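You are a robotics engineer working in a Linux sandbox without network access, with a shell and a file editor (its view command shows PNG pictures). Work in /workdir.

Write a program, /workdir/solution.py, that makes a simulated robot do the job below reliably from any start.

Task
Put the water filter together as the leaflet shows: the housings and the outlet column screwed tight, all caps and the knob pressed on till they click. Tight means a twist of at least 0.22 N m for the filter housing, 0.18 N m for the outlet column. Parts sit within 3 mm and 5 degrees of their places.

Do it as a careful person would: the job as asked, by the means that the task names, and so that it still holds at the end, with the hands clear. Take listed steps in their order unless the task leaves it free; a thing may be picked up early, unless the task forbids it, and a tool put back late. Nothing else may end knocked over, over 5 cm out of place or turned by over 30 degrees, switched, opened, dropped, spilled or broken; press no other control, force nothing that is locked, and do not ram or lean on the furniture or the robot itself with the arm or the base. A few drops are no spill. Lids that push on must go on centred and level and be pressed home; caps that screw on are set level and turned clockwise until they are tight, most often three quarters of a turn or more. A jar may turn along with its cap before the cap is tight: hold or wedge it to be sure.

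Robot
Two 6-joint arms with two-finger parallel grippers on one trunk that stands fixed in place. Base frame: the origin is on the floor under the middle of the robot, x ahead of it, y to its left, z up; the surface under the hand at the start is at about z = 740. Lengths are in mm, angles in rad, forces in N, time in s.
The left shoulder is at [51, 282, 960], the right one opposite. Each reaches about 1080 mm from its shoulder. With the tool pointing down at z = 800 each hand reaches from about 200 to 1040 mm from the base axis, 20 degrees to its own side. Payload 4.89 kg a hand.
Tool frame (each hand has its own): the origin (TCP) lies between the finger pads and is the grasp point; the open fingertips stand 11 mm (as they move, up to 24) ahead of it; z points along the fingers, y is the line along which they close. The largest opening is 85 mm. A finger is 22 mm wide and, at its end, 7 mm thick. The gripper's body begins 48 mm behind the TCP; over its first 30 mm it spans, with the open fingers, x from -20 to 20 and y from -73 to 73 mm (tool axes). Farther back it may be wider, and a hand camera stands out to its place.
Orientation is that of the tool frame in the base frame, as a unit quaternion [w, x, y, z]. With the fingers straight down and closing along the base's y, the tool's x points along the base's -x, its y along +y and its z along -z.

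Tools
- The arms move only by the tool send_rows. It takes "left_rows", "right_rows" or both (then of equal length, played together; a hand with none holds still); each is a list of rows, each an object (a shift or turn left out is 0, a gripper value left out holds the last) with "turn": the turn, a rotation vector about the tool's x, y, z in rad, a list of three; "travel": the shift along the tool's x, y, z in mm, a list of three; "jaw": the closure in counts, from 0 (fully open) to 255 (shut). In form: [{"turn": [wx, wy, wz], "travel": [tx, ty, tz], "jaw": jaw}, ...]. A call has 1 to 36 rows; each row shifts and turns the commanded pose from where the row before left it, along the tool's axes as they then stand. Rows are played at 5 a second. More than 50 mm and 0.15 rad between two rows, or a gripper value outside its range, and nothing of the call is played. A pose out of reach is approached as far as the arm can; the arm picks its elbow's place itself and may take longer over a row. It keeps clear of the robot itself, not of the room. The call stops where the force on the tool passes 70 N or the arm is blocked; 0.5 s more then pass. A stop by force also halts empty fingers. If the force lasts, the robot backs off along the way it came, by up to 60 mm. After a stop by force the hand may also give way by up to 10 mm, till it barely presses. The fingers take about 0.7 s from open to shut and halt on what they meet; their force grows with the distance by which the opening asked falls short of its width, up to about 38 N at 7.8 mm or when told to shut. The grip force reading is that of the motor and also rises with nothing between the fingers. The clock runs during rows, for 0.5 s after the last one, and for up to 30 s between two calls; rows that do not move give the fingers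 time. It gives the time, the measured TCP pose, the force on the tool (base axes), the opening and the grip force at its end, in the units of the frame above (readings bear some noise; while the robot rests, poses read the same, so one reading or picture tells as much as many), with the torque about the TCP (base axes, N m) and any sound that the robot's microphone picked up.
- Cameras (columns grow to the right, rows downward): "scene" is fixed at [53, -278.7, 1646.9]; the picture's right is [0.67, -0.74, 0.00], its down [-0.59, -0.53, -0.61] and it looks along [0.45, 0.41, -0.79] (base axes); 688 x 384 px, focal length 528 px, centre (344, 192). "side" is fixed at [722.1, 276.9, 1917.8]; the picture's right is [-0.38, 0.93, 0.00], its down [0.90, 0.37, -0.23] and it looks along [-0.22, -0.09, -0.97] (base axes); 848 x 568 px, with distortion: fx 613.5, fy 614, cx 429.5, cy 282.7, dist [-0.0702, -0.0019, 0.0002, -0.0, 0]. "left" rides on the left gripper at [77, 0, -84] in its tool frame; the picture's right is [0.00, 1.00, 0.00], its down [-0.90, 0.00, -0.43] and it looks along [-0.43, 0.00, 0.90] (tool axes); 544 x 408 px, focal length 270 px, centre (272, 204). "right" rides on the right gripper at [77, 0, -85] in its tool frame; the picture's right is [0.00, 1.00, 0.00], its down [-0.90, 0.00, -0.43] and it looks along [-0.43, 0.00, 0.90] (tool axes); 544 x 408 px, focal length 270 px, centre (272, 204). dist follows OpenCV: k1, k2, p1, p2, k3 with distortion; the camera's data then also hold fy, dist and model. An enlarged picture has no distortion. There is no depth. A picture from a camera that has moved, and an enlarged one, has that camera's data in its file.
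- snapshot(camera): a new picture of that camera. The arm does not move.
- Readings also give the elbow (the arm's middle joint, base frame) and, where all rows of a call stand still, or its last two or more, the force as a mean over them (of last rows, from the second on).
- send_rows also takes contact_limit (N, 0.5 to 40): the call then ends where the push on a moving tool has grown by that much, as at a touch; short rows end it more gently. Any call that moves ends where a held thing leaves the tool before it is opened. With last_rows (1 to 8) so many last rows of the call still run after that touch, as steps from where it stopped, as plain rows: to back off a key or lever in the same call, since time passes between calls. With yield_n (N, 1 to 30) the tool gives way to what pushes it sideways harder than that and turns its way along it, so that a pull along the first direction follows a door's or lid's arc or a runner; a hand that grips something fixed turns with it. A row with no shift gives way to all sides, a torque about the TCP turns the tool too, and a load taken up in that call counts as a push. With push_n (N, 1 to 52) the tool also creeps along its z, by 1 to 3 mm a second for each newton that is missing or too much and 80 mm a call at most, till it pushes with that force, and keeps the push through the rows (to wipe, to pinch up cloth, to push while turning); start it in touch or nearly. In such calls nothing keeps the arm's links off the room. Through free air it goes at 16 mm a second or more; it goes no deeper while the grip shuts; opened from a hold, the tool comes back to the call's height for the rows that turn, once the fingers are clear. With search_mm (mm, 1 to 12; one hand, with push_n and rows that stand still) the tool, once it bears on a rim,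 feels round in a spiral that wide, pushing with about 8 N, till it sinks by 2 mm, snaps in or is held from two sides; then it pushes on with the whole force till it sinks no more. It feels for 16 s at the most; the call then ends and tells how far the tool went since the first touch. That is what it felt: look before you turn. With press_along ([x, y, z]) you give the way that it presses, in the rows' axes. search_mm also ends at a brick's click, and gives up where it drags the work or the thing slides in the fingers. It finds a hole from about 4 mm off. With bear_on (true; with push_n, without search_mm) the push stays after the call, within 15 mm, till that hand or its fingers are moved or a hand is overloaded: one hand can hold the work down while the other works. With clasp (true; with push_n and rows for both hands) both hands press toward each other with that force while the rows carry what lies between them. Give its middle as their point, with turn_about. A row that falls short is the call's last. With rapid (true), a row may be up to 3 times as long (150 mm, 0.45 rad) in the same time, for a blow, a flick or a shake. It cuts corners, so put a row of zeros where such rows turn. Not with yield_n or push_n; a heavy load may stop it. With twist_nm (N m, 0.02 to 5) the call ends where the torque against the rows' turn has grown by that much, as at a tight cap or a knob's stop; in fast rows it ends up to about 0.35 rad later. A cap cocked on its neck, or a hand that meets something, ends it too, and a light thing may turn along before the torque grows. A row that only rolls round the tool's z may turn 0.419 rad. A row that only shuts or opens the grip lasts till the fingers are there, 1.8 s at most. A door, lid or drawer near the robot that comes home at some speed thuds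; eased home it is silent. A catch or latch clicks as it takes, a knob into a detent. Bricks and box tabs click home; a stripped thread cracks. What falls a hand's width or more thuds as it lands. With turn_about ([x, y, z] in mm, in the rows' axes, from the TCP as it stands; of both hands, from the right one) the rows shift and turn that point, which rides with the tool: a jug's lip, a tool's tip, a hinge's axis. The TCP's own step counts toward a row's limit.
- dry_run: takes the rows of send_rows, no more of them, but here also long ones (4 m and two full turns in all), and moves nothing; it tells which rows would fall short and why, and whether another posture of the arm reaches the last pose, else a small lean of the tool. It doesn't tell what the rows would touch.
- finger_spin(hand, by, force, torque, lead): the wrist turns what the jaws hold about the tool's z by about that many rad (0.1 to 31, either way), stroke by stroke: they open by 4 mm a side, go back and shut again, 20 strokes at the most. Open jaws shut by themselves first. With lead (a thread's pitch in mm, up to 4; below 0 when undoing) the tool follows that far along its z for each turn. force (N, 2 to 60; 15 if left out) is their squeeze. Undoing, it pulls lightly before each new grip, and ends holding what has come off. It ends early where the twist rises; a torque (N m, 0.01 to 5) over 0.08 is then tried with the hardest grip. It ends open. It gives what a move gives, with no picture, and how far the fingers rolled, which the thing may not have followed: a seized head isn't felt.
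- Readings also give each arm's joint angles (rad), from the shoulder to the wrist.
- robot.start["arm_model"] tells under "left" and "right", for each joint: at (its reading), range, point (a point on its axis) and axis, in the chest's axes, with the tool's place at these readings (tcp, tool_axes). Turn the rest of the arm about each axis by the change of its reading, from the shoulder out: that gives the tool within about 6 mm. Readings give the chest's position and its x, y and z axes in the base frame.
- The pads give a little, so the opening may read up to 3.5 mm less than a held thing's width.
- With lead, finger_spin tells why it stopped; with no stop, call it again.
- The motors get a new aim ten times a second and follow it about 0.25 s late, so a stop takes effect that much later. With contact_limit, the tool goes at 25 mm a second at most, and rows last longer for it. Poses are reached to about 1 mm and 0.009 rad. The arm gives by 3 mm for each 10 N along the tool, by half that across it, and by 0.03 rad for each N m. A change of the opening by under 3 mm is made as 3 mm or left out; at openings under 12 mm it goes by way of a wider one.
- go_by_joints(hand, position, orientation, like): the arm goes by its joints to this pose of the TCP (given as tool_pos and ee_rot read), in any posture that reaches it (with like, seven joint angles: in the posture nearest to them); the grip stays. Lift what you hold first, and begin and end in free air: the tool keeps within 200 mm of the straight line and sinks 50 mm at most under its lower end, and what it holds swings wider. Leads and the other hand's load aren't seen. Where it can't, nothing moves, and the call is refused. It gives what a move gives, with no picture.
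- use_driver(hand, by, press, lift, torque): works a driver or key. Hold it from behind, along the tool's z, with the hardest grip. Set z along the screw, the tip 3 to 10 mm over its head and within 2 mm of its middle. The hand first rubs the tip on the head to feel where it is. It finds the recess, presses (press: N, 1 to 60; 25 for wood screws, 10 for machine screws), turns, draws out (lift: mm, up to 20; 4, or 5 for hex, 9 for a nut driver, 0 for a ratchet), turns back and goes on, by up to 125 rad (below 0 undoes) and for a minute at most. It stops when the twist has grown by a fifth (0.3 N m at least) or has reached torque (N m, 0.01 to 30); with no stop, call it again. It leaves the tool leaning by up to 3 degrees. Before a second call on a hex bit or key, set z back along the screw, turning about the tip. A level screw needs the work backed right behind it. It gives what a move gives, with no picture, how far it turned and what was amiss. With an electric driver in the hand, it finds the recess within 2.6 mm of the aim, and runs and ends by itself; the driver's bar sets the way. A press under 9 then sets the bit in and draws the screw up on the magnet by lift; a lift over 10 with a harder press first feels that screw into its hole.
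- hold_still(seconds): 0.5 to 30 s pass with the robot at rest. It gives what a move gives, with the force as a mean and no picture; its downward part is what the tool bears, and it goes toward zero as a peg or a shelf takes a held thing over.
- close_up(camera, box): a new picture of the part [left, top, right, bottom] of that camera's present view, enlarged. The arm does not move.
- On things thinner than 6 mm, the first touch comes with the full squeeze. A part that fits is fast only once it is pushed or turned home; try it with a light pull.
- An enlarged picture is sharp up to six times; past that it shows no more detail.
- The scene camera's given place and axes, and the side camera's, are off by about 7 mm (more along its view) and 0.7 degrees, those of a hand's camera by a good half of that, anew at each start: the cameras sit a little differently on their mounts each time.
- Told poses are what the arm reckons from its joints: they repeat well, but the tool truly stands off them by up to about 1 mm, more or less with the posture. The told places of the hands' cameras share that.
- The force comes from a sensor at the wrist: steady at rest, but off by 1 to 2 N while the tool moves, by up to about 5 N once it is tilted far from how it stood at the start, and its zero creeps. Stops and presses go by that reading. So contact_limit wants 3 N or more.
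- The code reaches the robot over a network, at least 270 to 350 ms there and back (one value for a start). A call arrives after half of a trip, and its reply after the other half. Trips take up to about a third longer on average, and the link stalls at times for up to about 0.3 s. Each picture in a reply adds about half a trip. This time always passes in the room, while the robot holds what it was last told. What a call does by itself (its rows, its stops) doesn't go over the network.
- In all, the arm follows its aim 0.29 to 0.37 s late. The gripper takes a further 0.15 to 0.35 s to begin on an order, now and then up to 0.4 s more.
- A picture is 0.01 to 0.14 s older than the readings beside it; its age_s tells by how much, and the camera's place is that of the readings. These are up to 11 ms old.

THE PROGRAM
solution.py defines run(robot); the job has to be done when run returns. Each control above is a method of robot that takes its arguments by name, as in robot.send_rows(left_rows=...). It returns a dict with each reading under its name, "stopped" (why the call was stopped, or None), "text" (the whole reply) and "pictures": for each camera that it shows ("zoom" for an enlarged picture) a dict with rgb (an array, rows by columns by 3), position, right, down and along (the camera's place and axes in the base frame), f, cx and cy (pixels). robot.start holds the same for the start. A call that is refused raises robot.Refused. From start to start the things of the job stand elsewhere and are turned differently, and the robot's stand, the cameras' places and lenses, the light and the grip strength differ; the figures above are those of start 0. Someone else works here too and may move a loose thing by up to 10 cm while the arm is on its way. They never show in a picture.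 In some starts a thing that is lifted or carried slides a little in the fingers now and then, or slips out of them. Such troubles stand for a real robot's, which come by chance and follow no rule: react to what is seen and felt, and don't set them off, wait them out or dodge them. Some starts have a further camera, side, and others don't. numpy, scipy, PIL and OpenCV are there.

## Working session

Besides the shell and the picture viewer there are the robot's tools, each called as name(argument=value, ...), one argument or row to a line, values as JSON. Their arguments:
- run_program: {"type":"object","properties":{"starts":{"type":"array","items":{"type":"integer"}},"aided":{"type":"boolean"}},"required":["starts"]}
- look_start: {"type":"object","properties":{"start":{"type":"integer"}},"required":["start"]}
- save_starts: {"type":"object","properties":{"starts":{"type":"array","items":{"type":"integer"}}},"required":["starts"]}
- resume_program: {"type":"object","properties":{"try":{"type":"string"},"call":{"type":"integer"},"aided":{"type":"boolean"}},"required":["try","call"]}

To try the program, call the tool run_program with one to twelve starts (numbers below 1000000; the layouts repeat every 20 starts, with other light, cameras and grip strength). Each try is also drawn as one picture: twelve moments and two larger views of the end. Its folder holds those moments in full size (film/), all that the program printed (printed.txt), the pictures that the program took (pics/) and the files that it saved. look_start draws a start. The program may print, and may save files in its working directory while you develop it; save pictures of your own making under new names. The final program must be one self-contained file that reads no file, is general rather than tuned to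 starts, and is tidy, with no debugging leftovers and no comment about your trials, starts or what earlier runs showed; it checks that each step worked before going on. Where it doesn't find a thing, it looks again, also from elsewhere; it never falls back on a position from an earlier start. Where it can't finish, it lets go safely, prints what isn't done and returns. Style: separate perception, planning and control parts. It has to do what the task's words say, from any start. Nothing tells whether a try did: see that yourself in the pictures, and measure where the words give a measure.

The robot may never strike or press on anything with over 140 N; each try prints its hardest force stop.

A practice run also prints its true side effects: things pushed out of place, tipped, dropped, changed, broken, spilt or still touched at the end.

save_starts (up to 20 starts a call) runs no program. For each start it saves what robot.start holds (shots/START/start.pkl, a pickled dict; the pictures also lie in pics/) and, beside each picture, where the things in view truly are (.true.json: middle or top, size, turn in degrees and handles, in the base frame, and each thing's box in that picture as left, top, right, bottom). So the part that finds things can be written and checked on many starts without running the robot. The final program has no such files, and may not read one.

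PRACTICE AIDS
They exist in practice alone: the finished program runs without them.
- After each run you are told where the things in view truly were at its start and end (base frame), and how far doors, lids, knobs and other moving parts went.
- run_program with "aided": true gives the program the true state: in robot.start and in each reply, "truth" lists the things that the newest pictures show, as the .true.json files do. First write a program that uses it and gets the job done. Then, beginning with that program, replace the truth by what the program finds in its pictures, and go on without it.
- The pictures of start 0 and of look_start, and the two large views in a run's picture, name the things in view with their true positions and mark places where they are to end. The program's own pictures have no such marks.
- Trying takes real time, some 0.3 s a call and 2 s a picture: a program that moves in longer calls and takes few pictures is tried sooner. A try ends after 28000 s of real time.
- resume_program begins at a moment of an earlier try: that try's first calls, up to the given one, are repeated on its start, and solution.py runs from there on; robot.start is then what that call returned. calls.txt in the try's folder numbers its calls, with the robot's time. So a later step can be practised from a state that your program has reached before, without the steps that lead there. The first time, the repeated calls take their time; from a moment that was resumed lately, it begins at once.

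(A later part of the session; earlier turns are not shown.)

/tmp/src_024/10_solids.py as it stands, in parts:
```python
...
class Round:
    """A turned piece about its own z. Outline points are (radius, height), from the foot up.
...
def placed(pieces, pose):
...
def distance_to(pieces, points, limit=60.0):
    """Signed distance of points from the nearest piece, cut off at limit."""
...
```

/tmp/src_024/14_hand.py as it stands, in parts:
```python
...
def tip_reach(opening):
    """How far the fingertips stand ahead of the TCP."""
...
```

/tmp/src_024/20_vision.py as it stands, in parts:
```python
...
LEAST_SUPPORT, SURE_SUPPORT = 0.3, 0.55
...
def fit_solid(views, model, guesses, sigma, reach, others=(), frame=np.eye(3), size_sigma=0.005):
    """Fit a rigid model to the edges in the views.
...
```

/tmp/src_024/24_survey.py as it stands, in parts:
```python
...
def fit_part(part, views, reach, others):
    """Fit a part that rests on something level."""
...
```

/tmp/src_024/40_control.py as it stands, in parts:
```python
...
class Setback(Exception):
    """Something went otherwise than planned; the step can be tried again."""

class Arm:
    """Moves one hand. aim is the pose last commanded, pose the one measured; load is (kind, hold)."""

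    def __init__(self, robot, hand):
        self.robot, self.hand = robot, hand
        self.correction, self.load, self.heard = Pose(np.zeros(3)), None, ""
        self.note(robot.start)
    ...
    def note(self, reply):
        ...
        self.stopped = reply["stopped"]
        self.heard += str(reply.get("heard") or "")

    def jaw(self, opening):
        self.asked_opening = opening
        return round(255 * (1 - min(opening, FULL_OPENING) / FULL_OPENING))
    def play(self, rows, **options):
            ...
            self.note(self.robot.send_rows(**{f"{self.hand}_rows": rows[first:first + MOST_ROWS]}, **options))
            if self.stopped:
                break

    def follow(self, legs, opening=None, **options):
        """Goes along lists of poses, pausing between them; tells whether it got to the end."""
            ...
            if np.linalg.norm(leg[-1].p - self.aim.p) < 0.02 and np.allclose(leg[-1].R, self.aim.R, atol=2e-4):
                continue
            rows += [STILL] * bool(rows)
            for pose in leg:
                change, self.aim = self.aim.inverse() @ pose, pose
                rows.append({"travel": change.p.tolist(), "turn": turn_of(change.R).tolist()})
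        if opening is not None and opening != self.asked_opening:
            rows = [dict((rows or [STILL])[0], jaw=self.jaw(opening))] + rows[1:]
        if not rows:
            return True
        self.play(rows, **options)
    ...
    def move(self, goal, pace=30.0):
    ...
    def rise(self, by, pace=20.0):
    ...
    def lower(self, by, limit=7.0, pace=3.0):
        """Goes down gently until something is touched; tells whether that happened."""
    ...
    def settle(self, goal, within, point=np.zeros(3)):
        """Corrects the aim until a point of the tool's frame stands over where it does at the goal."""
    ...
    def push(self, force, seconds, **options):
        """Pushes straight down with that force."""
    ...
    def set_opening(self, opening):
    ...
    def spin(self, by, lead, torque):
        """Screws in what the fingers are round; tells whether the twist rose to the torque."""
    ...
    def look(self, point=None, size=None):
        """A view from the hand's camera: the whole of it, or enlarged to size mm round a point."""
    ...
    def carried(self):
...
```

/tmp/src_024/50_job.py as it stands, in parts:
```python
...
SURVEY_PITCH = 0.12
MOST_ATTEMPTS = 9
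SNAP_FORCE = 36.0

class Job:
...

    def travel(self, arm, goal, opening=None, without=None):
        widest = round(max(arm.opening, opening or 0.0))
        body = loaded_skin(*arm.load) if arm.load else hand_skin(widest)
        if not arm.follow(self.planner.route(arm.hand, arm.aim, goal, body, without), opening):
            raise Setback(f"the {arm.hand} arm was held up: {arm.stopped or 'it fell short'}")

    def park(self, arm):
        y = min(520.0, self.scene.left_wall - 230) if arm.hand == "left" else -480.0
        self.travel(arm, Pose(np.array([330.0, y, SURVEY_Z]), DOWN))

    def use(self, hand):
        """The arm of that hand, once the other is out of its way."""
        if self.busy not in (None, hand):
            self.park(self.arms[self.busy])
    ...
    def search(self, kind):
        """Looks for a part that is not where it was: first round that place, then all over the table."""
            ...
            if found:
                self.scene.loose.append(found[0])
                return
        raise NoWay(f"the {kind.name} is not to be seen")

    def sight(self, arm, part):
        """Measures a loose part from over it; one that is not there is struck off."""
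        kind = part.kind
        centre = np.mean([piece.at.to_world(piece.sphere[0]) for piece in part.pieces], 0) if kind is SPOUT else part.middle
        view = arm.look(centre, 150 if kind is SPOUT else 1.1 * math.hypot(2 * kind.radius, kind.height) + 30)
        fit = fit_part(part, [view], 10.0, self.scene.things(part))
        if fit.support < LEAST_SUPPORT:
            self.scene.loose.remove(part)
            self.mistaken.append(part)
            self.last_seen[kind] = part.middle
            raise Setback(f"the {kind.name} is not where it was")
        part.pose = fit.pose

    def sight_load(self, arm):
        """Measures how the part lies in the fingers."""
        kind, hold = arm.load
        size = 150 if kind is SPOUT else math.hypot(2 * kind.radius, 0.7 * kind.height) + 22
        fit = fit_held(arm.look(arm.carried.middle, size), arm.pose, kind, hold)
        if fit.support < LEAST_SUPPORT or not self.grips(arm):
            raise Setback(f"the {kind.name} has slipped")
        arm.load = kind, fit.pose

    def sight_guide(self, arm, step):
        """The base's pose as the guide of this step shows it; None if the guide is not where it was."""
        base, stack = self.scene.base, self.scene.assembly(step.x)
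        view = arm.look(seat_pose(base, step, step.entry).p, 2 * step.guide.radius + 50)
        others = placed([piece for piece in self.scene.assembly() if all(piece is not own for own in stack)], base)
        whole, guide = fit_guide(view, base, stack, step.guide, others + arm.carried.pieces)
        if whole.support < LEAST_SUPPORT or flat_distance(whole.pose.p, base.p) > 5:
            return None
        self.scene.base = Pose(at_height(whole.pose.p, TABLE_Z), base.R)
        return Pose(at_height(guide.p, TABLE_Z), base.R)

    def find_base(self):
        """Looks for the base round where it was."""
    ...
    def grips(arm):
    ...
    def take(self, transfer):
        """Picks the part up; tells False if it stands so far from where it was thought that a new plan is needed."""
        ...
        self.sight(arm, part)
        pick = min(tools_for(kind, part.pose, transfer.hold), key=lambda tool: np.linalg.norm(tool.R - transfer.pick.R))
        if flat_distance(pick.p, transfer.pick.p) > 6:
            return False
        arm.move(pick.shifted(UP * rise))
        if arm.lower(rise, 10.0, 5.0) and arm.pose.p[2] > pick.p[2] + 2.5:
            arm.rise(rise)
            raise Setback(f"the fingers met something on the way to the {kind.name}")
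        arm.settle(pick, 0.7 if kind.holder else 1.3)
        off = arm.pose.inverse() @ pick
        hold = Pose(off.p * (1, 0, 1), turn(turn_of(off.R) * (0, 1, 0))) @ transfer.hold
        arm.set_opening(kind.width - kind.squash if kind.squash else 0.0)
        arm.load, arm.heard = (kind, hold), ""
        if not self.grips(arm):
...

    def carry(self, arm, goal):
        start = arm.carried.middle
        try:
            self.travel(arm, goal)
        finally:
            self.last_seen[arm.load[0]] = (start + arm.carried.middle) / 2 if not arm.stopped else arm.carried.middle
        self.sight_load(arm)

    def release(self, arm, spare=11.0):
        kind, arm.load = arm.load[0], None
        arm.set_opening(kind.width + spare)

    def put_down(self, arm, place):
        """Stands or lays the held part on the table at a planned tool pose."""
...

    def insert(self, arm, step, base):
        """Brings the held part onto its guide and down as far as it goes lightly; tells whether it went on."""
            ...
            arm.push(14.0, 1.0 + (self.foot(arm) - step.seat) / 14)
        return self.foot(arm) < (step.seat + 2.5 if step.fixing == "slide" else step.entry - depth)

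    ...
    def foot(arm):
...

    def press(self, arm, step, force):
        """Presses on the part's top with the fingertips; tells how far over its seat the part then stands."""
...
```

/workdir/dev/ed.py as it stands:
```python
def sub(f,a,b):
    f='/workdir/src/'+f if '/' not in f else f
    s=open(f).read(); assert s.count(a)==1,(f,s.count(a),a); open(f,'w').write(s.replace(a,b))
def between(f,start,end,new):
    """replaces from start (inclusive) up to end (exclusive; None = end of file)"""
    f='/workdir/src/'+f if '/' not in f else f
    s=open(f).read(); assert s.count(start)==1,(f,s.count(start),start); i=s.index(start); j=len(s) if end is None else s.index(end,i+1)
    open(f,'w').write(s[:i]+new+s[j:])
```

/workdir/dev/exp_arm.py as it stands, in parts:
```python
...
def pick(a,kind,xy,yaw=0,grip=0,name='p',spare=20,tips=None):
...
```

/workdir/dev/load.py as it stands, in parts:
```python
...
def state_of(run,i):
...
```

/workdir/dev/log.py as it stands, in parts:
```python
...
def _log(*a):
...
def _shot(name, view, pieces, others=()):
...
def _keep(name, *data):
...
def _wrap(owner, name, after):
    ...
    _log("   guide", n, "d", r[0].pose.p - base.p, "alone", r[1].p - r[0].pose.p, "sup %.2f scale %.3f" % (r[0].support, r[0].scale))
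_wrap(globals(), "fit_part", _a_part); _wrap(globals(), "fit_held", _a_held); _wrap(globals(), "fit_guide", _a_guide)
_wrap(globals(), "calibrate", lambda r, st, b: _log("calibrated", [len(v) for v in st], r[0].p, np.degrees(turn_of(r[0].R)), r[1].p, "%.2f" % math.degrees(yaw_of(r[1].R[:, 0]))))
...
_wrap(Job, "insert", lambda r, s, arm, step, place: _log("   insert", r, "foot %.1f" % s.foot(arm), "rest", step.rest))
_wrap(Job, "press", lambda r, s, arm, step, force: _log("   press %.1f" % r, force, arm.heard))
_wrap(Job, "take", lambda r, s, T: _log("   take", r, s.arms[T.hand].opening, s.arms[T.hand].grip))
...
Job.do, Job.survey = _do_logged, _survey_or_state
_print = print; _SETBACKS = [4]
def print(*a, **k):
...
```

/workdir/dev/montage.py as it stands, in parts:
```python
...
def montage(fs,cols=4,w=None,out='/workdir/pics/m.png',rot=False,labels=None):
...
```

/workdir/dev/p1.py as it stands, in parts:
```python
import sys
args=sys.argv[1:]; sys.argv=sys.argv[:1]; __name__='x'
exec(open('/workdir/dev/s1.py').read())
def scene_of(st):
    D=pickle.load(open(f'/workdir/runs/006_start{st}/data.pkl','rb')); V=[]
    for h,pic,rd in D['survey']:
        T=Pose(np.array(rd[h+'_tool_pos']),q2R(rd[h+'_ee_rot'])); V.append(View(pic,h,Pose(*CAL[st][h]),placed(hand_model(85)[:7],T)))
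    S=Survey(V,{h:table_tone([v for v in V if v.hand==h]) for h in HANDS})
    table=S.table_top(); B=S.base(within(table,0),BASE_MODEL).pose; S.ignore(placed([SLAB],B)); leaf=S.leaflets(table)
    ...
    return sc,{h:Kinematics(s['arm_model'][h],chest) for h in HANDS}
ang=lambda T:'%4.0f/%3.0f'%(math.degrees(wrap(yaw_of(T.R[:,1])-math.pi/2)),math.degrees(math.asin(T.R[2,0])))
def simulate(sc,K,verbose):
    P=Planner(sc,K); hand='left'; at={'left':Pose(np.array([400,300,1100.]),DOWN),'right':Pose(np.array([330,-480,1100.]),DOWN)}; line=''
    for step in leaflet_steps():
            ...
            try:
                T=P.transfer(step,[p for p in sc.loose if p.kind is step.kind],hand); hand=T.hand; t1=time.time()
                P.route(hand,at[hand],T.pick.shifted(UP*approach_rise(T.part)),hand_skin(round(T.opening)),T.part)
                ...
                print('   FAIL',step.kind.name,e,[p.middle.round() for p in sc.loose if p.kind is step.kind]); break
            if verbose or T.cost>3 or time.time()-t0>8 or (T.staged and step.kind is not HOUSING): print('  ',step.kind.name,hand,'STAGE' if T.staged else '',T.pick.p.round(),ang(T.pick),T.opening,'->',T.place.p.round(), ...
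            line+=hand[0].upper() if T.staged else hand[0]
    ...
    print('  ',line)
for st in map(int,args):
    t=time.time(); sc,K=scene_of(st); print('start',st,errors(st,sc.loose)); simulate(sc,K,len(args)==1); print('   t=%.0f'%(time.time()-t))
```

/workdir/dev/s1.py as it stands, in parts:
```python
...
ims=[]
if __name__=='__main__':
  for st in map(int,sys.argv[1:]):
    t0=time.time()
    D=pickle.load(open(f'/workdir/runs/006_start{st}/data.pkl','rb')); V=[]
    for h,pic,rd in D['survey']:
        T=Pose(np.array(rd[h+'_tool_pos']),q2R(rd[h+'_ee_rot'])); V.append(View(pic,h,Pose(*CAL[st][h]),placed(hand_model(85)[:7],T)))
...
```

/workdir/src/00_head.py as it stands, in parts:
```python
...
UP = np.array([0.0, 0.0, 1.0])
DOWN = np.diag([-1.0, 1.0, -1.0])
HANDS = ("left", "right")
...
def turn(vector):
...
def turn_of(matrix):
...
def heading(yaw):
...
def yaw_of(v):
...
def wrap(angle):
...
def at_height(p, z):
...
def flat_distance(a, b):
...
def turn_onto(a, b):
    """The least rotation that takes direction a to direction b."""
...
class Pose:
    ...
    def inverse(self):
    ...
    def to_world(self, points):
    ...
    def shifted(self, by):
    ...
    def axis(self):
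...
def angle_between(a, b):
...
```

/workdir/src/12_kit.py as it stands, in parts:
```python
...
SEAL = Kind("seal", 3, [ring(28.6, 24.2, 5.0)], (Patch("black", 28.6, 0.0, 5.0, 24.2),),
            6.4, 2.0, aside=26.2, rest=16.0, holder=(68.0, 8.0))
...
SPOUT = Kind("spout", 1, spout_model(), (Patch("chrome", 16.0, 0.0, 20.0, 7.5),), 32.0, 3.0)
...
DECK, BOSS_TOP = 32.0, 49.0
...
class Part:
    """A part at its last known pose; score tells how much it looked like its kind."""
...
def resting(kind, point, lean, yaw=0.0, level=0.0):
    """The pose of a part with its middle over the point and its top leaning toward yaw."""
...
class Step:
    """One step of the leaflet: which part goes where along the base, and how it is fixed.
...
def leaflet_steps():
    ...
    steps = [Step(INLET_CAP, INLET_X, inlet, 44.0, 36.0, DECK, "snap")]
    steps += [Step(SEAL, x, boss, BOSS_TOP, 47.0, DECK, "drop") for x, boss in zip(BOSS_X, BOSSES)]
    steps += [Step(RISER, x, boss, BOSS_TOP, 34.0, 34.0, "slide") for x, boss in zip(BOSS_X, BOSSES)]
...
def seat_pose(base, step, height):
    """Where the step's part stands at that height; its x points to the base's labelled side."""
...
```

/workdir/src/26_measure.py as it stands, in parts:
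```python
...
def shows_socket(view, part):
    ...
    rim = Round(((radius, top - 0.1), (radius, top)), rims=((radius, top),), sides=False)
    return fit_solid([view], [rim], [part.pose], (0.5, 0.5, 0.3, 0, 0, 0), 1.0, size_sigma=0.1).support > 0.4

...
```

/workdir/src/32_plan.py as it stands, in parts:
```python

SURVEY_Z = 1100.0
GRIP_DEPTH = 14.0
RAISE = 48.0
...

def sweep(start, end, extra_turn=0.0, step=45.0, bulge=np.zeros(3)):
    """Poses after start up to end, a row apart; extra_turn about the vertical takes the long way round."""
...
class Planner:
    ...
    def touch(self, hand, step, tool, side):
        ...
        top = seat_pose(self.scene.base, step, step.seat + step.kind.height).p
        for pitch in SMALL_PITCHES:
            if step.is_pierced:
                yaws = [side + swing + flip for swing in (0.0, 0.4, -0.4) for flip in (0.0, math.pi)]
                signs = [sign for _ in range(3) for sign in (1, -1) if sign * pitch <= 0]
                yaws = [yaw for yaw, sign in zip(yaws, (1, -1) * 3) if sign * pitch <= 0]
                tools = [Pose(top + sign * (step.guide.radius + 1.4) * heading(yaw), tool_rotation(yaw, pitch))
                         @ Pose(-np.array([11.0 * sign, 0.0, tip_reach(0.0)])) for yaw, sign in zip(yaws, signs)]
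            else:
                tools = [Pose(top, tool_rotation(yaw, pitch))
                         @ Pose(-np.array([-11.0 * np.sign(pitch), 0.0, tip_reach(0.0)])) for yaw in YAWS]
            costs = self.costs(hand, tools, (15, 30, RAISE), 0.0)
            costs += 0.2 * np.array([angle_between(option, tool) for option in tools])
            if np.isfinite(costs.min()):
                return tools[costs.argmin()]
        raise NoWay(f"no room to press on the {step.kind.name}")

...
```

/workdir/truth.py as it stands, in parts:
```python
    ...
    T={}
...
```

```bash
cd /workdir; python3 - <<'EOF'
exec(open('/workdir/dev/ed.py').read())
between('32_plan.py','''        for pitch in SMALL_PITCHES:
            if step.is_pierced''','        raise NoWay(f"no room to press','''        if step.is_pierced:
            options = [[Pose(top + (step.guide.radius + 12.4) * heading(side + swing) + UP * tip_reach(0.0),
                             tool_rotation(side + swing + flip)) for flip in (0.0, math.pi)]
                       for swing in (0.0, 0.4, -0.4, 0.8, -0.8, 1.6, -1.6)]
        else:
            options = [[Pose(top, tool_rotation(yaw, pitch)) @ Pose(np.array([11.0 * np.sign(pitch), 0, -tip_reach(0.0)]))
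                        for yaw in YAWS] for pitch in SMALL_PITCHES]
        for tools in options:
            costs = self.costs(hand, tools, (18, 30, RAISE), 0.0)
            costs += 0.2 * np.array([angle_between(option, tool) for option in tools])
            if np.isfinite(costs.min()):
                return tools[costs.argmin()]
''')
# control
sub('40_control.py','''        self.heard += str(reply.get("heard") or "")
''','''        self.heard += str(reply.get("heard") or "")
        if "left the tool" in (self.stopped or ""):
            self.load = None
''')
J='50_job.py'
sub(J,'SURVEY_Z = 1100.0\n','')
sub(J,'MOST_ATTEMPTS = 9\nSNAP_FORCE = 36.0','MOST_ATTEMPTS = 12\nSNAP_FORCE = 36.0')
between(J,'    def travel(','    def use(','''    def travel(self, arm, goal, opening=None, without=None):
        load = arm.load
        body = loaded_skin(*load) if load else hand_skin(round(max(arm.opening, opening or 0.0)))
        if not arm.follow(self.planner.route(arm.hand, arm.aim, goal, body, without), opening):
            if load and not arm.load:
                raise Setback(f"the {load[0].name} has slipped out")
            self.planner.shunned.append((arm.hand, goal))
            raise Setback(f"the {arm.hand} arm was held up: {arm.stopped or 'it fell short'}")

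    def park(self, arm):
        self.travel(arm, self.planner.rest[arm.hand])

''')
sub(J,'''                self.scene.loose.append(found[0])
                return
        raise NoWay(f"the {kind.name} is not to be seen")
''','''                self.scene.loose.append(found[0])
                return
''')
between(J,'    def sight(self','    def sight_guide(','''    def sight(self, arm, part):
        """Measures a loose part from over it; one that is not there is struck off."""
        kind = part.kind
        view = arm.look(*close_view(part))
        fit = fit_part(part, [view], 10.0, self.scene.things(part))
        if fit.support < LEAST_SUPPORT:
            self.scene.loose.remove(part)
            self.mistaken.append(part)
            self.last_seen[kind] = part.middle
            raise Setback(f"the {kind.name} is not where it was")
        part.pose = fit.pose
        if kind.socket and abs(part.pose.axis[2]) > 0.9:
            standing = Part(kind, resting(kind, part.middle, 0.0, level=part.level))
            part.pose = resting(kind, part.middle, math.pi * shows_socket(view, standing), level=part.level)

    def sight_load(self, arm):
        """Measures how the part lies in the fingers; tells whether it was made out."""
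        kind = arm.load[0]
        if not self.grips(arm):
            raise Setback(f"the {kind.name} has slipped out")
        size = 150 if kind is SPOUT else math.hypot(2 * kind.radius, 0.7 * kind.height) + 22
        fit = fit_held(arm.look(arm.carried.middle, size), arm.pose, kind, arm.grasp)
        if fit.support >= LEAST_SUPPORT:
            arm.load = kind, fit.pose
        return fit.support >= LEAST_SUPPORT

    def sight_seated(self, arm, step):
        """The pose of the step's part on its guide, or None if it is not there."""
        seat = seat_pose(self.scene.base, step, step.seat)
        fit = fit_seated(arm.look(*close_view(Part(step.kind, seat))), step.kind, seat, self.scene.things())
        return fit.pose if fit.support >= LEAST_SUPPORT else None

''')
sub(J,'''        pick = min(tools_for(kind, part.pose, transfer.hold), key=lambda tool: np.linalg.norm(tool.R - transfer.pick.R))
        if flat_distance(pick.p, transfer.pick.p) > 6:
            return False
''','''        pick = min(tools_for(kind, part.pose, transfer.hold), key=lambda tool: angle_between(tool, transfer.pick), default=None)
        if pick is None or flat_distance(pick.p, transfer.pick.p) > 6 or angle_between(pick, transfer.pick) > 0.3:
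            return False
''')
sub(J,'''            arm.rise(rise)
            raise Setback(f"the fingers met''','''            arm.rise(rise)
            self.planner.shunned.append((arm.hand, pick))
            raise Setback(f"the fingers met''')
sub(J,'''        hold = Pose(off.p * (1, 0, 1), turn(turn_of(off.R) * (0, 1, 0))) @ transfer.hold
''','''        arm.grasp = Pose(off.p * (1, 0, 1), turn(turn_of(off.R) * (0, 1, 0))) @ transfer.hold
''')
sub(J,'arm.load, arm.heard = (kind, hold), ""','arm.load, arm.heard = (kind, arm.grasp), ""')
sub(J,'''        self.scene.loose.remove(part)
        self.last_seen[kind] = part.middle
        arm.rise(RAISE)
''','''        self.scene.loose.remove(part)
        self.mistaken = [other for other in self.mistaken if other.kind is not kind]
        self.last_seen[kind] = part.middle
        arm.rise(RAISE)
''')
between(J,'    def carry(','    def release(','''    def carry(self, arm, goal):
        """Takes the held part there, and keeps in mind where it would have fallen."""
        kind, hold = arm.load
        start = arm.carried.middle
        try:
            self.travel(arm, goal)
        finally:
            end = Part(kind, arm.pose @ hold).middle
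            self.last_seen[kind] = end if arm.stopped else (start + end) / 2

''')
between(J,'    def put_down(','    def insert(','''    def put_down(self, arm, place, anyhow=False):
        """Stands or lays the held part on the table at a planned tool pose; anyhow, on whatever is there."""
        kind, planned = arm.load
        goal = place @ planned
        self.carry(arm, place.shifted(UP * RAISE))
        self.sight_load(arm)
        hold = arm.load[1]
        rotation = turn_onto(place.R @ hold.axis, goal.axis) @ place.R
        place = Pose(goal.p - rotation @ hold.p, rotation)
        self.last_seen[kind] = goal.p
        arm.move(place.shifted(UP * RAISE))
        arm.lower(RAISE - 10, 8.0, 5.0) or arm.lower(15.0, 5.0, 2.5)
        part = arm.carried
        if part.level > 8 and not anyhow:
            self.planner.shunned_spots.append(part.middle)
            arm.rise(RAISE)
            raise Setback(f"something is in the way of the {kind.name}")
        self.release(arm, 16.0)
        self.scene.loose.append(Part(kind, Pose(at_height(part.pose.p, goal.p[2]), goal.R)))
        arm.rise(RAISE + 20)

''')
sub(J,'(step.seat + 2.5 if step.fixing == "slide"','(step.seat + 8 if step.fixing == "slide"')
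between(J,'    def press(',None,'''    def press(self, arm, step, force, side=0.0):
        """Presses on the part's top with the shut fingertips; tells how far over its seat it then stands."""
        touch = self.planner.touch(arm.hand, step, arm.aim, side)
        self.travel(arm, touch.shifted(UP * 30), 0.0)
        arm.settle(touch.shifted(UP * 30), 0.6 if step.is_pierced else 2.0)
        if arm.lower(36.0, 5.0) and force:
            arm.push(force, 2.0)
            arm.rise(6.0)
            arm.lower(16.0, 5.0, 2.0)
        height = arm.pose.p[2] - touch.p[2]
        arm.rise(30.0)
        return height

    def mount(self, arm, step):
        """Brings the held part onto its guide."""
        for _ in range(4):
            cost, place = self.planner.best_mount(arm.hand, step, arm.load[1], None)
            if not np.isfinite(cost):
                break
            hover = place.shifted(UP * hover_rise(step, arm.load[1], self.planner.stack_top(step)))
            self.carry(arm, hover)
            if not self.sight_load(arm) or step.fixing == "screw" and not along_tool(arm.load[1]):
                raise Setback(f"the {step.kind.name} has slid in the fingers")
            base = self.sight_guide(arm, step)
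            self.last_seen[step.kind] = arm.carried.middle
            if base is None:
                self.find_base()
                self.use(arm.hand)
            elif self.insert(arm, step, base):
                return
            else:
                arm.move(Pose(at_height(arm.aim.p, hover.p[2]), arm.aim.R), 15.0)
        raise Setback(f"the {step.kind.name} does not go on")

    # ---- fixing a part that is on its guide; each tells False if the part is not there after all ----

    def snap(self, arm, step):
        """Presses a cap on till it clicks."""
        if arm.load:
            arm.push(SNAP_FORCE, 2.4)
            self.release(arm)
            arm.rise(RAISE)
        height = self.press(arm, step, 0.0 if "snap" in arm.heard else 45.0)
        if height > 2.0:
            arm.heard = ""
            raise Setback(f"the {step.kind.name} is not home")
        return height > -2.5

    def screw(self, arm, step):
        """Turns the part, which stands on its thread between the fingers, until it is tight."""
        arm.load = None
        turns = (step.rest - step.seat + 1) / step.lead * 2 * math.pi
        tight = any(arm.spin(by, step.lead, step.torque) for by in (min(turns, 30.0), 5.0, 5.0, 5.0))
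        arm.rise(RAISE)
        height = self.press(arm, step, 0.0)
        if not tight or abs(height) > 2.5:
            raise NoWay(f"the {step.kind.name} does not screw home")
        return True

    def align_spout(self, arm, step, pose):
        """Turns the spout on its pin so that it points to the base's labelled side."""
        seat = seat_pose(self.scene.base, step, step.seat)
        self.travel(arm, (pose @ arm.grasp.inverse()).shifted(UP * RAISE), SPOUT.width + 11)
        arm.lower(RAISE, 10.0, 5.0)
        arm.set_opening(0.0)
        arm.move(Pose(pose.p, seat.R) @ arm.grasp.inverse())
        arm.set_opening(SPOUT.width + 11)
        arm.rise(RAISE)

    def let_go(self, arm, step):
        """Lets a part slide or drop to its seat, and presses it down where it stays high."""
        kind, seat = step.kind, seat_pose(self.scene.base, step, step.seat)
        if arm.load:
            self.release(arm, 8.0 if kind.aside else 11.0)
            arm.rise(RAISE)
        viewpoint = (seat @ arm.grasp.inverse()).shifted(UP * RAISE) if kind is SPOUT else arm.aim
        for _ in range(5):
            pose = self.sight_seated(arm, step)
            if pose is None:
                return False
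            if pose.p[2] > seat.p[2] + 2.4 or pose.lean > 0.065:
                side = yaw_of(-pose.R[:, 0]) if kind is SPOUT else yaw_of(-pose.axis)
                self.press(arm, step, 14.0, side)
                self.travel(arm, viewpoint, kind.width + 11)
            elif kind is SPOUT and angle_between(pose, seat) > 0.04:
                self.align_spout(arm, step, pose)
            else:
                return True
        raise NoWay(f"the {kind.name} does not go home")

    # ---- the steps ----

    def recover(self):
        """Leaves the hand empty: a part that is still held is stood on a free spot."""
        arm = self.arms[self.busy]
        for anyhow in (False, False, True):
            if arm.load and self.grips(arm):
                with contextlib.suppress(Setback):
                    self.sight_load(arm)
                    self.put_down(arm, self.planner.setting_down(arm.hand, *arm.load, arm.pose.p), anyhow)
        if arm.load:
            self.release(arm)

    def fetch(self, step):
        """Takes a part one transfer on; tells whether it is then on its guide."""
        if self.scene.lacks(step.kind):
            self.search(step.kind)
        if not self.scene.loose_of(step.kind):
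            raise NoWay(f"the {step.kind.name} is not to be seen")
        transfer = self.planner.transfer(step, self.scene.loose_of(step.kind), self.busy)
        if not self.take(transfer):
            return False
        if transfer.staged:
            self.put_down(self.arms[transfer.hand], transfer.place)
        else:
            self.mount(self.arms[transfer.hand], step)
        return not transfer.staged

    def do(self, step):
        fix = {"snap": self.snap, "screw": self.screw}.get(step.fixing, self.let_go)
        on_guide, self.planner.shunned = False, []
        for _ in range(MOST_ATTEMPTS):
            try:
                on_guide = on_guide or self.fetch(step)
                on_guide = on_guide and fix(self.arms[self.busy], step)
                if on_guide:
                    self.scene.fitted.append(Part(step.kind, seat_pose(Pose(np.zeros(3)), step, step.seat)))
                    return
            except Setback as setback:
                print(f"Trying again: {setback}.")
                if not on_guide:
                    self.recover()
        raise NoWay(f"the {step.kind.name} could not be fitted")

    def withdraw(self):
        """Lets go of what is held and takes the hand clear of the work."""
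        if self.planner is not None:
            with contextlib.suppress(Setback, NoWay):
                self.recover()
            with contextlib.suppress(Setback, NoWay):
                self.park(self.arms[self.busy])
''')
sub('32_plan.py','def sweep(','''def along_tool(hold):
    """Whether a held part's axis lies so close to the tool's that the wrist can turn it."""
    return hold.axis[2] < -math.cos(0.04) and flat_distance(hold.p - hold.axis * hold.p[2] / hold.axis[2], (0, 0)) < 3.0


def close_view(part):
    """The middle and the size of a picture that shows a part closely."""
    if part.kind is SPOUT:
        return part.pose.to_world((40.0, 0.0, 20.0)), 150.0
    return part.middle, 1.1 * math.hypot(2 * part.kind.radius, part.kind.height) + 30


def sweep(''')
sub('40_control.py','''aim is the pose last commanded, pose the one measured; load is (kind, hold)."""''','''aim is the pose last commanded, pose the one measured.

    load is (kind, hold), the hold being the part's pose in the tool's frame; grasp is the hold as it was taken.
    """''')
sub('40_control.py','self.correction, self.load, self.heard = Pose(np.zeros(3)), None, ""','self.correction, self.load, self.grasp, self.heard = Pose(np.zeros(3)), None, None, ""')
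EOF
grep -n "carried\|arm.load" src/40_control.py src/50_job.py | cut -c1-170
```

```text
src/40_control.py:114:            in_view += self.carried.pieces
src/40_control.py:118:    def carried(self):
src/50_job.py:23:        load = arm.load
src/50_job.py:26:            if load and not arm.load:
src/50_job.py:110:                        self.travel(arm, pose, None if arm.load else FULL_OPENING)
src/50_job.py:153:        kind = arm.load[0]
src/50_job.py:157:        fit = fit_held(arm.look(arm.carried.middle, size), arm.pose, kind, arm.grasp)
src/50_job.py:159:            arm.load = kind, fit.pose
src/50_job.py:173:        whole, guide = fit_guide(view, base, stack, step.guide, others + arm.carried.pieces)
src/50_job.py:195:        kind = arm.load[0]
src/50_job.py:216:        arm.load, arm.heard = (kind, arm.grasp), ""
src/50_job.py:218:            arm.load = None
src/50_job.py:230:        kind, hold = arm.load
src/50_job.py:231:        start = arm.carried.middle
src/50_job.py:239:        kind, arm.load = arm.load[0], None
src/50_job.py:244:        kind, planned = arm.load
src/50_job.py:248:        hold = arm.load[1]
src/50_job.py:254:        part = arm.carried
src/50_job.py:265:        hold, seat = arm.load[1], seat_pose(base, step, step.entry + 4)
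src/50_job.py:283:        return arm.carried.pose.p[2] - TABLE_Z
src/50_job.py:301:            cost, place = self.planner.best_mount(arm.hand, step, arm.load[1], None)
src/50_job.py:304:            hover = place.shifted(UP * hover_rise(step, arm.load[1], self.planner.stack_top(step)))
src/50_job.py:306:            if not self.sight_load(arm) or step.fixing == "screw" and not along_tool(arm.load[1]):
src/50_job.py:309:            self.last_seen[step.kind] = arm.carried.middle
src/50_job.py:323:        if arm.load:
src/50_job.py:335:        arm.load = None
src/50_job.py:357:        if arm.load:
src/50_job.py:381:            if arm.load and self.grips(arm):
src/50_job.py:384:                    self.put_down(arm, self.planner.setting_down(arm.hand, *arm.load, arm.pose.p), anyhow)
src/50_job.py:385:        if arm.load:
```

```bash
cd /workdir; python3 - <<'EOF'
exec(open('/workdir/dev/ed.py').read())
C='40_control.py'; J='50_job.py'
sub(C,'''        if "left the tool" in (self.stopped or ""):
            self.load = None
''','')
sub(C,'''            if self.stopped:
                break
''','''            if self.load and "left the tool" in (self.stopped or ""):
                kind, self.load, self.aim = self.load[0], None, self.pose
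                raise Slip(f"the {kind.name} has slipped out")
            if self.stopped:
                break
''')
sub(C,'class Arm:','''class Slip(Setback):
    """The held part has left the fingers."""


class Arm:''')
sub(J,'''        load = arm.load
        body = loaded_skin(*load) if load else hand_skin(round(max(arm.opening, opening or 0.0)))
''','''        body = loaded_skin(*arm.load) if arm.load else hand_skin(round(max(arm.opening, opening or 0.0)))
''')
sub(J,'''            if load and not arm.load:
                raise Setback(f"the {load[0].name} has slipped out")
''','')
sub(J,'''        if not self.grips(arm):
            raise Setback(f"the {kind.name} has slipped out")
''','''        if not self.grips(arm):
            raise Slip(f"the {kind.name} has slipped out")
''')
between(J,'    def sight_seated(','    def sight_guide(','''    def sight_seated(self, arm, step):
        """The pose of the step's part on its guide, or None if it is not there."""
        seat = seat_pose(self.scene.base, step, step.seat)
        self.hover_over(arm, Part(step.kind, seat.shifted(UP * (step.rest - step.seat))))
        fit = fit_seated(arm.look(*close_view(Part(step.kind, seat))), step.kind, seat, self.scene.things())
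        return fit.pose if fit.support >= LEAST_SUPPORT else None

''')
sub(J,'    def put_down(','''    def hover_over(self, arm, part):
        """Brings the open hand over a part that it has let go of; tells how far over its grasp it then is."""
        tool = min(tools_for(part.kind, part.pose, arm.grasp), key=lambda option: angle_between(option, arm.aim))
        self.travel(arm, tool.shifted(UP * approach_rise(part)), max(part.kind.width + 14, 36.0))
        return approach_rise(part)

    def put_down(''')
sub(J,'''            elif self.insert(arm, step, base):
                return
            else:
                arm.move(Pose(at_height(arm.aim.p, hover.p[2]), arm.aim.R), 15.0)
''','''                continue
            try:
                if self.insert(arm, step, base):
                    return
            except Slip:
                arm.move(Pose(at_height(arm.aim.p, hover.p[2]), arm.aim.R))
                return
            arm.move(Pose(at_height(arm.aim.p, hover.p[2]), arm.aim.R), 15.0)
''')
between(J,'    def screw(','    # ---- the steps','''    def screw(self, arm, step):
        """Turns the part on its thread until it is tight; one that binds early is undone and taken off."""
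        kind, turns = step.kind, (step.rest - step.seat + 1) / step.lead * 2 * math.pi
        if not arm.load:
            pose = self.sight_seated(arm, step)
            if pose is None:
                return False
            arm.lower(self.hover_over(arm, Part(kind, pose)), 10.0, 5.0)
        arm.load = None
        tight = any(arm.spin(by, step.lead, step.torque) for by in (min(turns, 30.0), 5.0, 5.0, 5.0))
        arm.rise(RAISE)
        height = self.press(arm, step, 0.0)
        if tight and height > 2.5:
            stuck = Part(kind, seat_pose(self.scene.base, step, step.seat + height))
            arm.lower(self.hover_over(arm, stuck), 10.0, 5.0)
            arm.spin(-min(turns, 30.0), -step.lead, 1.5 * step.torque)
            arm.set_opening(0.0)
            arm.load = kind, arm.grasp
            arm.rise(self.planner.stack_top(step) + 22 - self.foot(arm), 10.0)
            self.recover()
            return False
        if not tight and height > -2.5:
            raise Setback(f"the {kind.name} is not tight")
        return tight

    def let_go(self, arm, step):
        """Lets a part slide or drop to its seat, and presses it down where it stays high."""
        kind, seat = step.kind, seat_pose(self.scene.base, step, step.seat)
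        if arm.load:
            self.release(arm, 8.0 if kind.aside else 11.0)
            arm.rise(RAISE)
        pose = self.sight_seated(arm, step)
        if pose is None:
            return False
        if pose.p[2] > seat.p[2] + 2.4 or pose.lean > 0.065:
            height = self.press(arm, step, 14.0, yaw_of(-pose.R[:, 0] if kind is SPOUT else -pose.axis))
            if height > 2.0:
                raise Setback(f"the {kind.name} is not home")
            if height < -2.5:
                return False
        askew = wrap(yaw_of(seat.R[:, 0]) - yaw_of(pose.R[:, 0]))
        if kind is SPOUT and abs(askew) > 0.04:
            arm.lower(self.hover_over(arm, Part(kind, Pose(seat.p, turn(-UP * askew) @ seat.R))), 10.0, 5.0)
            arm.set_opening(0.0)
            arm.move(seat @ arm.grasp.inverse())
            arm.set_opening(kind.width + 11)
            arm.rise(RAISE)
            raise Setback("the spout stood askew")
        return True

''')
sub('12_kit.py','Step(SEAL, x, boss, BOSS_TOP, 47.0, DECK, "drop")','Step(SEAL, x, boss, BOSS_TOP, 47.0, DECK, "drop")')
L='/workdir/dev/log.py'
sub(L,'lambda r, s, arm, step, force: _log("   press %.1f" % r, force, arm.heard)','lambda r, s, arm, step, force, side=0: _log("   press %.1f" % r, force, arm.heard)')
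sub(L,'_wrap(globals(), "fit_part", _a_part);','''def _a_seated(r, view, kind, seat, others):
    n = _shot("seated_" + kind.name, view, placed(kind.model, r.pose), others); _keep(n, view, kind, seat, list(others))
    _log("   seated", n, "d", r.pose.p - seat.p, "turn", np.degrees(turn_of(r.pose.R @ seat.R.T)), "sup %.2f scale %.3f" % (r.support, r.scale))
_wrap(globals(), "fit_seated", _a_seated); _wrap(globals(), "shows_socket", lambda r, view, part: r and _log("   SOCKET"))
_wrap(globals(), "fit_part", _a_part);''')
sub(L,'_SETBACKS = [4]','_SETBACKS = [10]')
EOF
./build.sh dev/log.py; python3 -c "import solution" ; rm -f log.txt all.txt
cat > dev/h4.py <<'EOF'
exec(open('/workdir/dev/load.py').read())
for f in sorted(glob.glob('/workdir/runs/02[3-9]_*/v*part*.jpg')):
    if not any(k in f for k in sys.argv[1:]): continue
    run,n=f.split('/')[-2],f.split('/')[-1][:4]
    part,views,reach,others=load(run,n)
    others=[o for o in others]
    F=fit_part(part,views,reach,others)
    s=''
    if part.kind.socket:
        radius, top = part.kind.socket, part.kind.height
        rim = Round(((radius, top - 0.1), (radius, top)), rims=((radius, top),), sides=False)
        s='socket %.2f'%fit_solid(views, [rim], [F.pose], (0.5, 0.5, 0.3, 0, 0, 0), 1.0, size_sigma=0.1).support
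        print(s[7:],end=' ')
    else: print(run,n,'lean %.1f'%part.pose.lean,F.pose.p-part.pose.p,'%.2f %.3f'%(F.support,F.scale),s)
EOF
python3 dev/h4.py housing; python3 dev/h4.py cap knob; python3 dev/p1.py 4 7 0 1 2>&1 | cut -c1-170
```

```text
2218 solution.py
023_start0 v041 lean 1.6 [-1.3  -0.57  0.11] 0.60 1.005 
023_start0 v043 lean 0.0 [0.99 0.95 0.07] 0.54 1.004 
023_start0 v046 lean 1.6 [-1.53 -0.17  0.14] 0.53 1.003 
023_start0 v048 lean 0.0 [-1.41 -0.57 -0.01] 0.47 1.000 
023_start0 v051 lean 1.6 [-0.97  0.21  0.1 ] 0.60 1.004 
023_start0 v053 lean 1.6 [ 0.6  -4.04  0.11] 0.62 1.005 
023_start0 v055 lean 0.0 [1.28 0.72 0.02] 0.57 1.001 
023_start2 v040 lean 1.6 [-0.64 -0.71  0.06] 0.60 1.003 
023_start2 v042 lean 0.0 [1.42 0.83 0.06] 0.69 1.003 
023_start2 v045 lean 1.6 [-0.32 -0.76  0.12] 0.63 1.005 
023_start2 v047 lean 0.0 [ 0.64  0.09 -0.02] 0.66 0.999 
023_start2 v050 lean 1.6 [-0.41 -0.36 -0.05] 0.78 0.998 
023_start2 v052 lean 1.6 [0.59 2.5  0.16] 0.64 1.007 
023_start2 v054 lean 0.0 [-0.13  0.5   0.09] 0.62 1.005 
024_start1 v040 lean 1.6 [-0.96  0.3   0.1 ] 0.47 1.004 
024_start1 v041 lean 1.6 [ 0.14 -0.89  0.1 ] 0.47 1.005 
024_start1 v043 lean 0.0 [0.61 0.09 0.01] 0.43 1.001 
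024_start1 v046 lean 1.6 [ 2.6  -9.62  0.04] 0.06 1.001 
024_start1 v047 lean 1.6 [-1.05 -0.1  -0.01] 0.54 1.000 
024_start10 v041 lean 1.6 [-0.24  0.57  0.17] 0.42 1.008 
024_start10 v043 lean 0.0 [-0.47  0.91  0.02] 0.37 1.001 
0.00 0.00 0.00 0.00 0.01 0.02 0.02 0.01 0.00 0.01 0.00 0.00 0.00 0.01 0.01 0.02 0.01 0.02 0.00 0.00 0.00 0.02 0.02 0.01 0.01 0.04 0.00 start 4 
Traceback (most recent call last):
  File "/workdir/dev/p1.py", line 36, in <module>
    t=time.time(); sc,K=scene_of(st); print('start',st,errors(st,sc.loose)); simulate(sc,K,len(args)==1); print('   t=%.0f'%(time.time()-t))
                                                                             ~~~~~~~~^^^^^^^^^^^^^^^^^^^
  File "/workdir/dev/p1.py", line 26, in simulate
    if step.fixing!='slide' and not T.staged: tt=P.touch(hand,step,T.place)
                                                 ~~~~~~~^^^^^^^^^^^^^^^^^^^
TypeError: Planner.touch() missing 1 required positional argument: 'side'
```

```bash
cd /workdir; python3 - <<'EOF'
exec(open('/workdir/dev/ed.py').read())
sub('26_measure.py','size_sigma=0.1).support > 0.4','size_sigma=0.1).support > 0.25')
s=open('dev/p1.py').read()
i=s.index('ang=lambda')
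s='''import sys
exec(open('/workdir/dev/load.py').read())
args=sys.argv[1:]
def scene_of(st):
    runs=sorted(r for r in glob.glob('/workdir/runs/*_start*/state00.pkl') if int(r.split('start')[1].split('/')[0])%20==st)
    if not runs: return None,None
    sc,P,d=state_of(runs[-1].split('/')[-2],0); return sc,P.kinematics
'''+s[i:]
s=s.replace("if step.fixing!='slide' and not T.staged: tt=P.touch(hand,step,T.place)","if not T.staged: tt=P.touch(hand,step,T.place,1.0)").replace("ang(tt) if step.fixing!='slide' and not T.staged else ''","''")
s=s[:s.index('for st in map')]+'''if __name__=='__main__':
  for st in map(int,args):
    t=time.time(); sc,K=scene_of(st); print('start',st)
    if sc: simulate(sc,K,len(args)==1); print('   t=%.0f'%(time.time()-t))
'''
s=s.replace("at={'left':Pose(np.array([400,300,1100.]),DOWN),'right':Pose(np.array([330,-480,1100.]),DOWN)}","at=dict(P.rest)").replace("hand=T.hand; t1","(T.hand!=hand and (P.route(hand,at[hand],P.rest[hand],hand_skin(60)),at.update({hand:P.rest[hand]}))); hand=T.hand; t1")
open('dev/p1.py','w').write(s)
EOF
(python3 dev/p1.py 0 1 2 3 4 10 > /tmp/pa.txt 2>&1 &  python3 dev/p1.py 5 6 7 8 9 > /tmp/pb.txt 2>&1; wait); cut -c1-150 /tmp/pa.txt /tmp/pb.txt
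```

```text
start 0
   lllllllllllllLlLlLlllrr
   t=21
start 1
   retainer cap left  [ 424. -202.  767.]  -90/-20 49.0 -> [581. 129. 888.]  -15/-20 cost 3.6 z 934 t 2.0 0.2 
   lllllllllllllLlLlLLlllll
   t=36
start 2
   inlet cap right  [787. -89. 767.]   90/-11 40.0 -> [588.  -6. 800.]   45/-11 cost 3.3 z 865 t 2.0 0.9 
   outlet column right STAGE [ 752. -169.  856.]   15/  0 46.5 -> [715. -95. 857.]   15/  0 cost 0.4 z 905 t 2.1 0.1 
   rrrrlllllllllLlLlLLllRlll
   t=29
start 3
   lllllllllllllLlLLlLLllrrr
   t=27
start 4
   llllllllllrrrLlLlLLlllll
   t=30
start 10
   llllllllllllrLlLlLLlllll
   t=23
start 5
   llllllllllrrrLlLlLLllllr
   t=32
start 6
   lllllllllllllLlLlLLlllll
   t=21
start 7
   FAIL inlet cap no clear path [array([240., -25., 749.])]
   FAIL seal no clear path [array([295., 372., 758.]), array([303., 285., 759.]), array([313., 197., 759.])]
   FAIL seal no clear path [array([295., 372., 758.]), array([303., 285., 759.]), array([313., 197., 759.])]
   FAIL seal no clear path [array([295., 372., 758.]), array([303., 285., 759.]), array([313., 197., 759.])]
   FAIL riser pipe no clear path [array([489.,   4., 798.]), array([444.,  -2., 799.]), array([534.,  10., 799.])]
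   FAIL riser pipe no clear path [array([489.,   4., 798.]), array([444.,  -2., 799.]), array([534.,  10., 799.])]
   FAIL riser pipe no clear path [array([489.,   4., 798.]), array([444.,  -2., 799.]), array([534.,  10., 799.])]
   FAIL sediment cartridge no clear path [array([636., 507., 776.])]
   FAIL carbon cartridge no grasp reaches the carbon cartridge []
   FAIL resin cartridge no clear path [array([329., 485., 776.])]
   FAIL retainer cap no clear path [array([ 334., -131.,  749.]), array([ 657., -112.,  749.]), array([286.,  58., 749.])]
   FAIL retainer cap no clear path [array([ 334., -131.,  749.]), array([ 657., -112.,  749.]), array([286.,  58., 749.])]
   FAIL retainer cap no clear path [array([ 334., -131.,  749.]), array([ 657., -112.,  749.]), array([286.,  58., 749.])]
   FAIL housing no clear path [array([600., 602., 769.]), array([291., 567., 769.]), array([484., 494., 769.])]
   FAIL housing no clear path [array([600., 602., 769.]), array([291., 567., 769.]), array([484., 494., 769.])]
   FAIL housing no clear path [array([600., 602., 769.]), array([291., 567., 769.]), array([484., 494., 769.])]
   FAIL outlet washer no clear path [array([319., 131., 759.])]
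   FAIL outlet column no clear path [array([511., -67., 814.])]
   FAIL spout no clear path [array([ 414., -160.,  751.])]
   FAIL knob no clear path [array([345.,  22., 751.])]
   
   t=59
start 8
   lllllllllllllLlLlLlllrr
   t=27
start 9
   retainer cap left  [ 496. -154.  767.]  -90/-11 49.0 -> [597. 194. 888.]  -15/-11 cost 3.0 z 940 t 2.0 0.1 
   lllllllllllllLlLlLlllll
   t=23
```

```bash
cd /workdir; cat > /tmp/a.py <<'EOF'
exec(open('/workdir/dev/load.py').read())
sc,P,d=state_of('024_start7',0)
print(sc.left_wall,{h:P.clearance(h,[P.rest[h]],hand_skin(85))[0] for h in HANDS})
st=leaflet_steps()[0]; T=P.transfer(st,sc.loose_of(st.kind),'left'); print(T.hand,T.pick.p,T.pick.R,T.cost,T.place.p)
for z in range(0,400,25):
    pose=T.pick.shifted(UP*z); print(z,P.clearance(T.hand,[pose],hand_skin(40),T.part)[0],end='; ')
print()
for h in HANDS:
  for pitch,hold in P.holds(T.part,SMALL_PITCHES): print(h,pitch,'%.2f'%P.best_pick(h,T.part,hold)[0],end='; ')
EOF
python3 /tmp/a.py; grep "inlet cap" runs/024_start7/log.txt | head -3 | cut -c1-150
```

```text
747.4924442341971 {'left': array([-4.97]), 'right': array([25.])}
left [240.05 -25.17 768.32] [[-0.71  0.71  0.  ]
 [ 0.71  0.71  0.  ]
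 [ 0.    0.   -1.  ]] 0.06800412753523327 [427.57 394.77 799.98]
0 [12.05]; 25 [25.]; 50 [25.]; 75 [25.]; 100 [25.]; 125 [25.]; 150 [25.]; 175 [25.]; 200 [25.]; 225 [25.]; 250 [25.]; 275 [25.]; 300 [25.]; 325 [25.]; 350 [25.]; 375 [25.]; 
left 0.0 0.00; left 0.2 0.04; left -0.2 0.06; left 0.35 0.21; left -0.35 0.28; right 0.0 0.00; right 0.2 0.03; right -0.2 0.05; right 0.35 0.21; right -0.35 0.27; c48 t80    find inlet cap [([240.0, -25.0, 749.0], 0.0, 0.81), ([389.0, -331.0, 749.0], 0.0, 0.42)]
c48 t80 ==== STEP 0 inlet cap real 150 cpu 20 rss 424
c48 t80 inlet cap -160.0 left  [240. -25. 768.] -45/0 40.0 -> [428. 395. 800.] 60/0 cost 0.1 real 151
```

```bash
cd /workdir; cat > /tmp/a.py <<'EOF'
exec(open('/workdir/dev/load.py').read())
for run in ('024_start7','024_start4'):
    sc,P,d=state_of(run,0); pose=P.rest['left']
    j,e,links=P.kinematics['left'].solve(pose.p[None],pose.R[None]); pts=pose.to_world(hand_skin(85))
    starts, ends = links[:, :, :1], links[:, :, 1:]
    sph=starts + np.linspace(0, 1, 7)[:, None] * (ends - starts)
    print(e,j,distance_to(sc.things(),pts).min(),distance_to(sc.ROBOT_STAND,pts).min(),(distance_to(sc.things()+sc.ground(),sph,100.)-LINK_RADII[:,None]).min(2),(distance_to(P.other_arm['left'],sph,120.)-LINK_RADII[:,None]).min(2),distance_to_line(pts,starts[0,-1],ends[0,-1]).min())
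    print(links[0,4], P.kinematics['right'].solve(P.rest['right'].p[None],P.rest['right'].R[None])[2][0,4])
EOF
python3 /tmp/a.py
```

```text
[ True] [[-0.83 -0.59  2.09  1.5   1.57 -0.83]] 60.0 60.0 [[58.   58.   56.   56.   38.    1.03 14.98]] [[78. 78. 76. 76. 58. 56. 60.]] 247.1976518307239
[[-116.67  260.29 1312.51]
 [  23.8   132.35 1312.51]] [[-141.25 -272.79 1304.67]
 [ -15.35 -130.49 1304.67]]
[ True] [[-0.83 -0.59  2.09  1.5   1.57 -0.83]] 60.0 60.0 [[58. 58. 56. 56. 38. 36. 40.]] [[78. 78. 76. 76. 58. 56. 60.]] 247.2000813831607
[[-116.94  260.68 1312.84]
 [  23.41  132.61 1312.84]] [[-141.07 -272.53 1304.92]
 [ -15.11 -130.29 1304.92]]
```

```bash
cd /workdir; python3 truth.py 7 | grep -i "cartr\|base" | cut -c1-120; grep "find " runs/024_start7/log.txt | cut -c1-190 | head -12; cat > /tmp/a.py <<'EOF'
exec(open('/workdir/dev/load.py').read())
V=load('024_start7','overview')[0]
montage([v.rgb for v in V],4,400)
EOF
python3 /tmp/a.py
```

```text
   carbon cartridge [194.0, 273.0, 776.0] [40.0, 40.0, 72.0] -28.0 0 [740.0, 812.0] 
   filter base [450.0, 237.0, 764.0] [360.0, 100.0, 49.0] -82.0 0 [740.0, 789.0] 
   resin cartridge [329.0, 486.0, 776.0] [40.0, 40.0, 72.0] -10.0 0 [740.0, 812.0] 
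   sediment cartridge [637.0, 508.0, 776.0] [40.0, 40.0, 72.0] 21.0 0 [740.0, 812.0] 
c48 t80    find housing [([600.0, 602.0, 769.0], 1.6, 0.72), ([291.0, 567.0, 769.0], 1.6, 0.6), ([484.0, 494.0, 769.0], 1.6, 0.52), ([556.0, 562.0, 768.0], 1.6, 0.07)]
c48 t80    find sediment cartridge [([636.0, 507.0, 776.0], 0.0, 0.8), ([410.0, -154.0, 776.0], 0.0, 0.06)]
c48 t80    find carbon cartridge []
c48 t80    find resin cartridge [([329.0, 485.0, 776.0], 0.0, 0.92), ([311.0, -333.0, 776.0], 0.0, 0.33)]
c48 t80    find seal [([295.0, 372.0, 758.0], 0.0, 0.71), ([303.0, 285.0, 759.0], 0.0, 0.62), ([313.0, 197.0, 759.0], 0.0, 0.61), ([180.0, 303.0, 759.0], 0.0, 0.03)]
c48 t80    find outlet washer [([319.0, 131.0, 759.0], 0.0, 0.82), ([400.0, -252.0, 759.0], 0.0, 0.06)]
c48 t80    find outlet column [([511.0, -67.0, 814.0], 0.0, 0.72), ([322.0, -289.0, 813.0], 0.0, 0.02)]
c48 t80    find riser pipe [([489.0, 4.0, 798.0], 0.0, 0.27), ([444.0, -2.0, 799.0], 0.0, 0.26), ([534.0, 10.0, 799.0], 0.0, 0.24), ([296.0, 94.0, 798.0], 0.0, 0.08)]
c48 t80    find retainer cap [([334.0, -131.0, 749.0], 0.0, 0.78), ([657.0, -112.0, 749.0], 0.0, 0.74), ([286.0, 58.0, 749.0], 0.0, 0.7), ([451.0, -298.0, 748.0], 0.0, 0.08)]
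c48 t80    find inlet cap [([240.0, -25.0, 749.0], 0.0, 0.81), ([389.0, -331.0, 749.0], 0.0, 0.42)]
c48 t80    find knob [([345.0, 22.0, 751.0], 0.0, 0.38), ([204.0, 266.0, 750.0], 0.0, 0.16)]
c48 t80    find spout [([414.0, -160.0, 751.0], 0.0, 0.47), ([345.0, 111.0, 750.0], 0.0, 0.28)]
```

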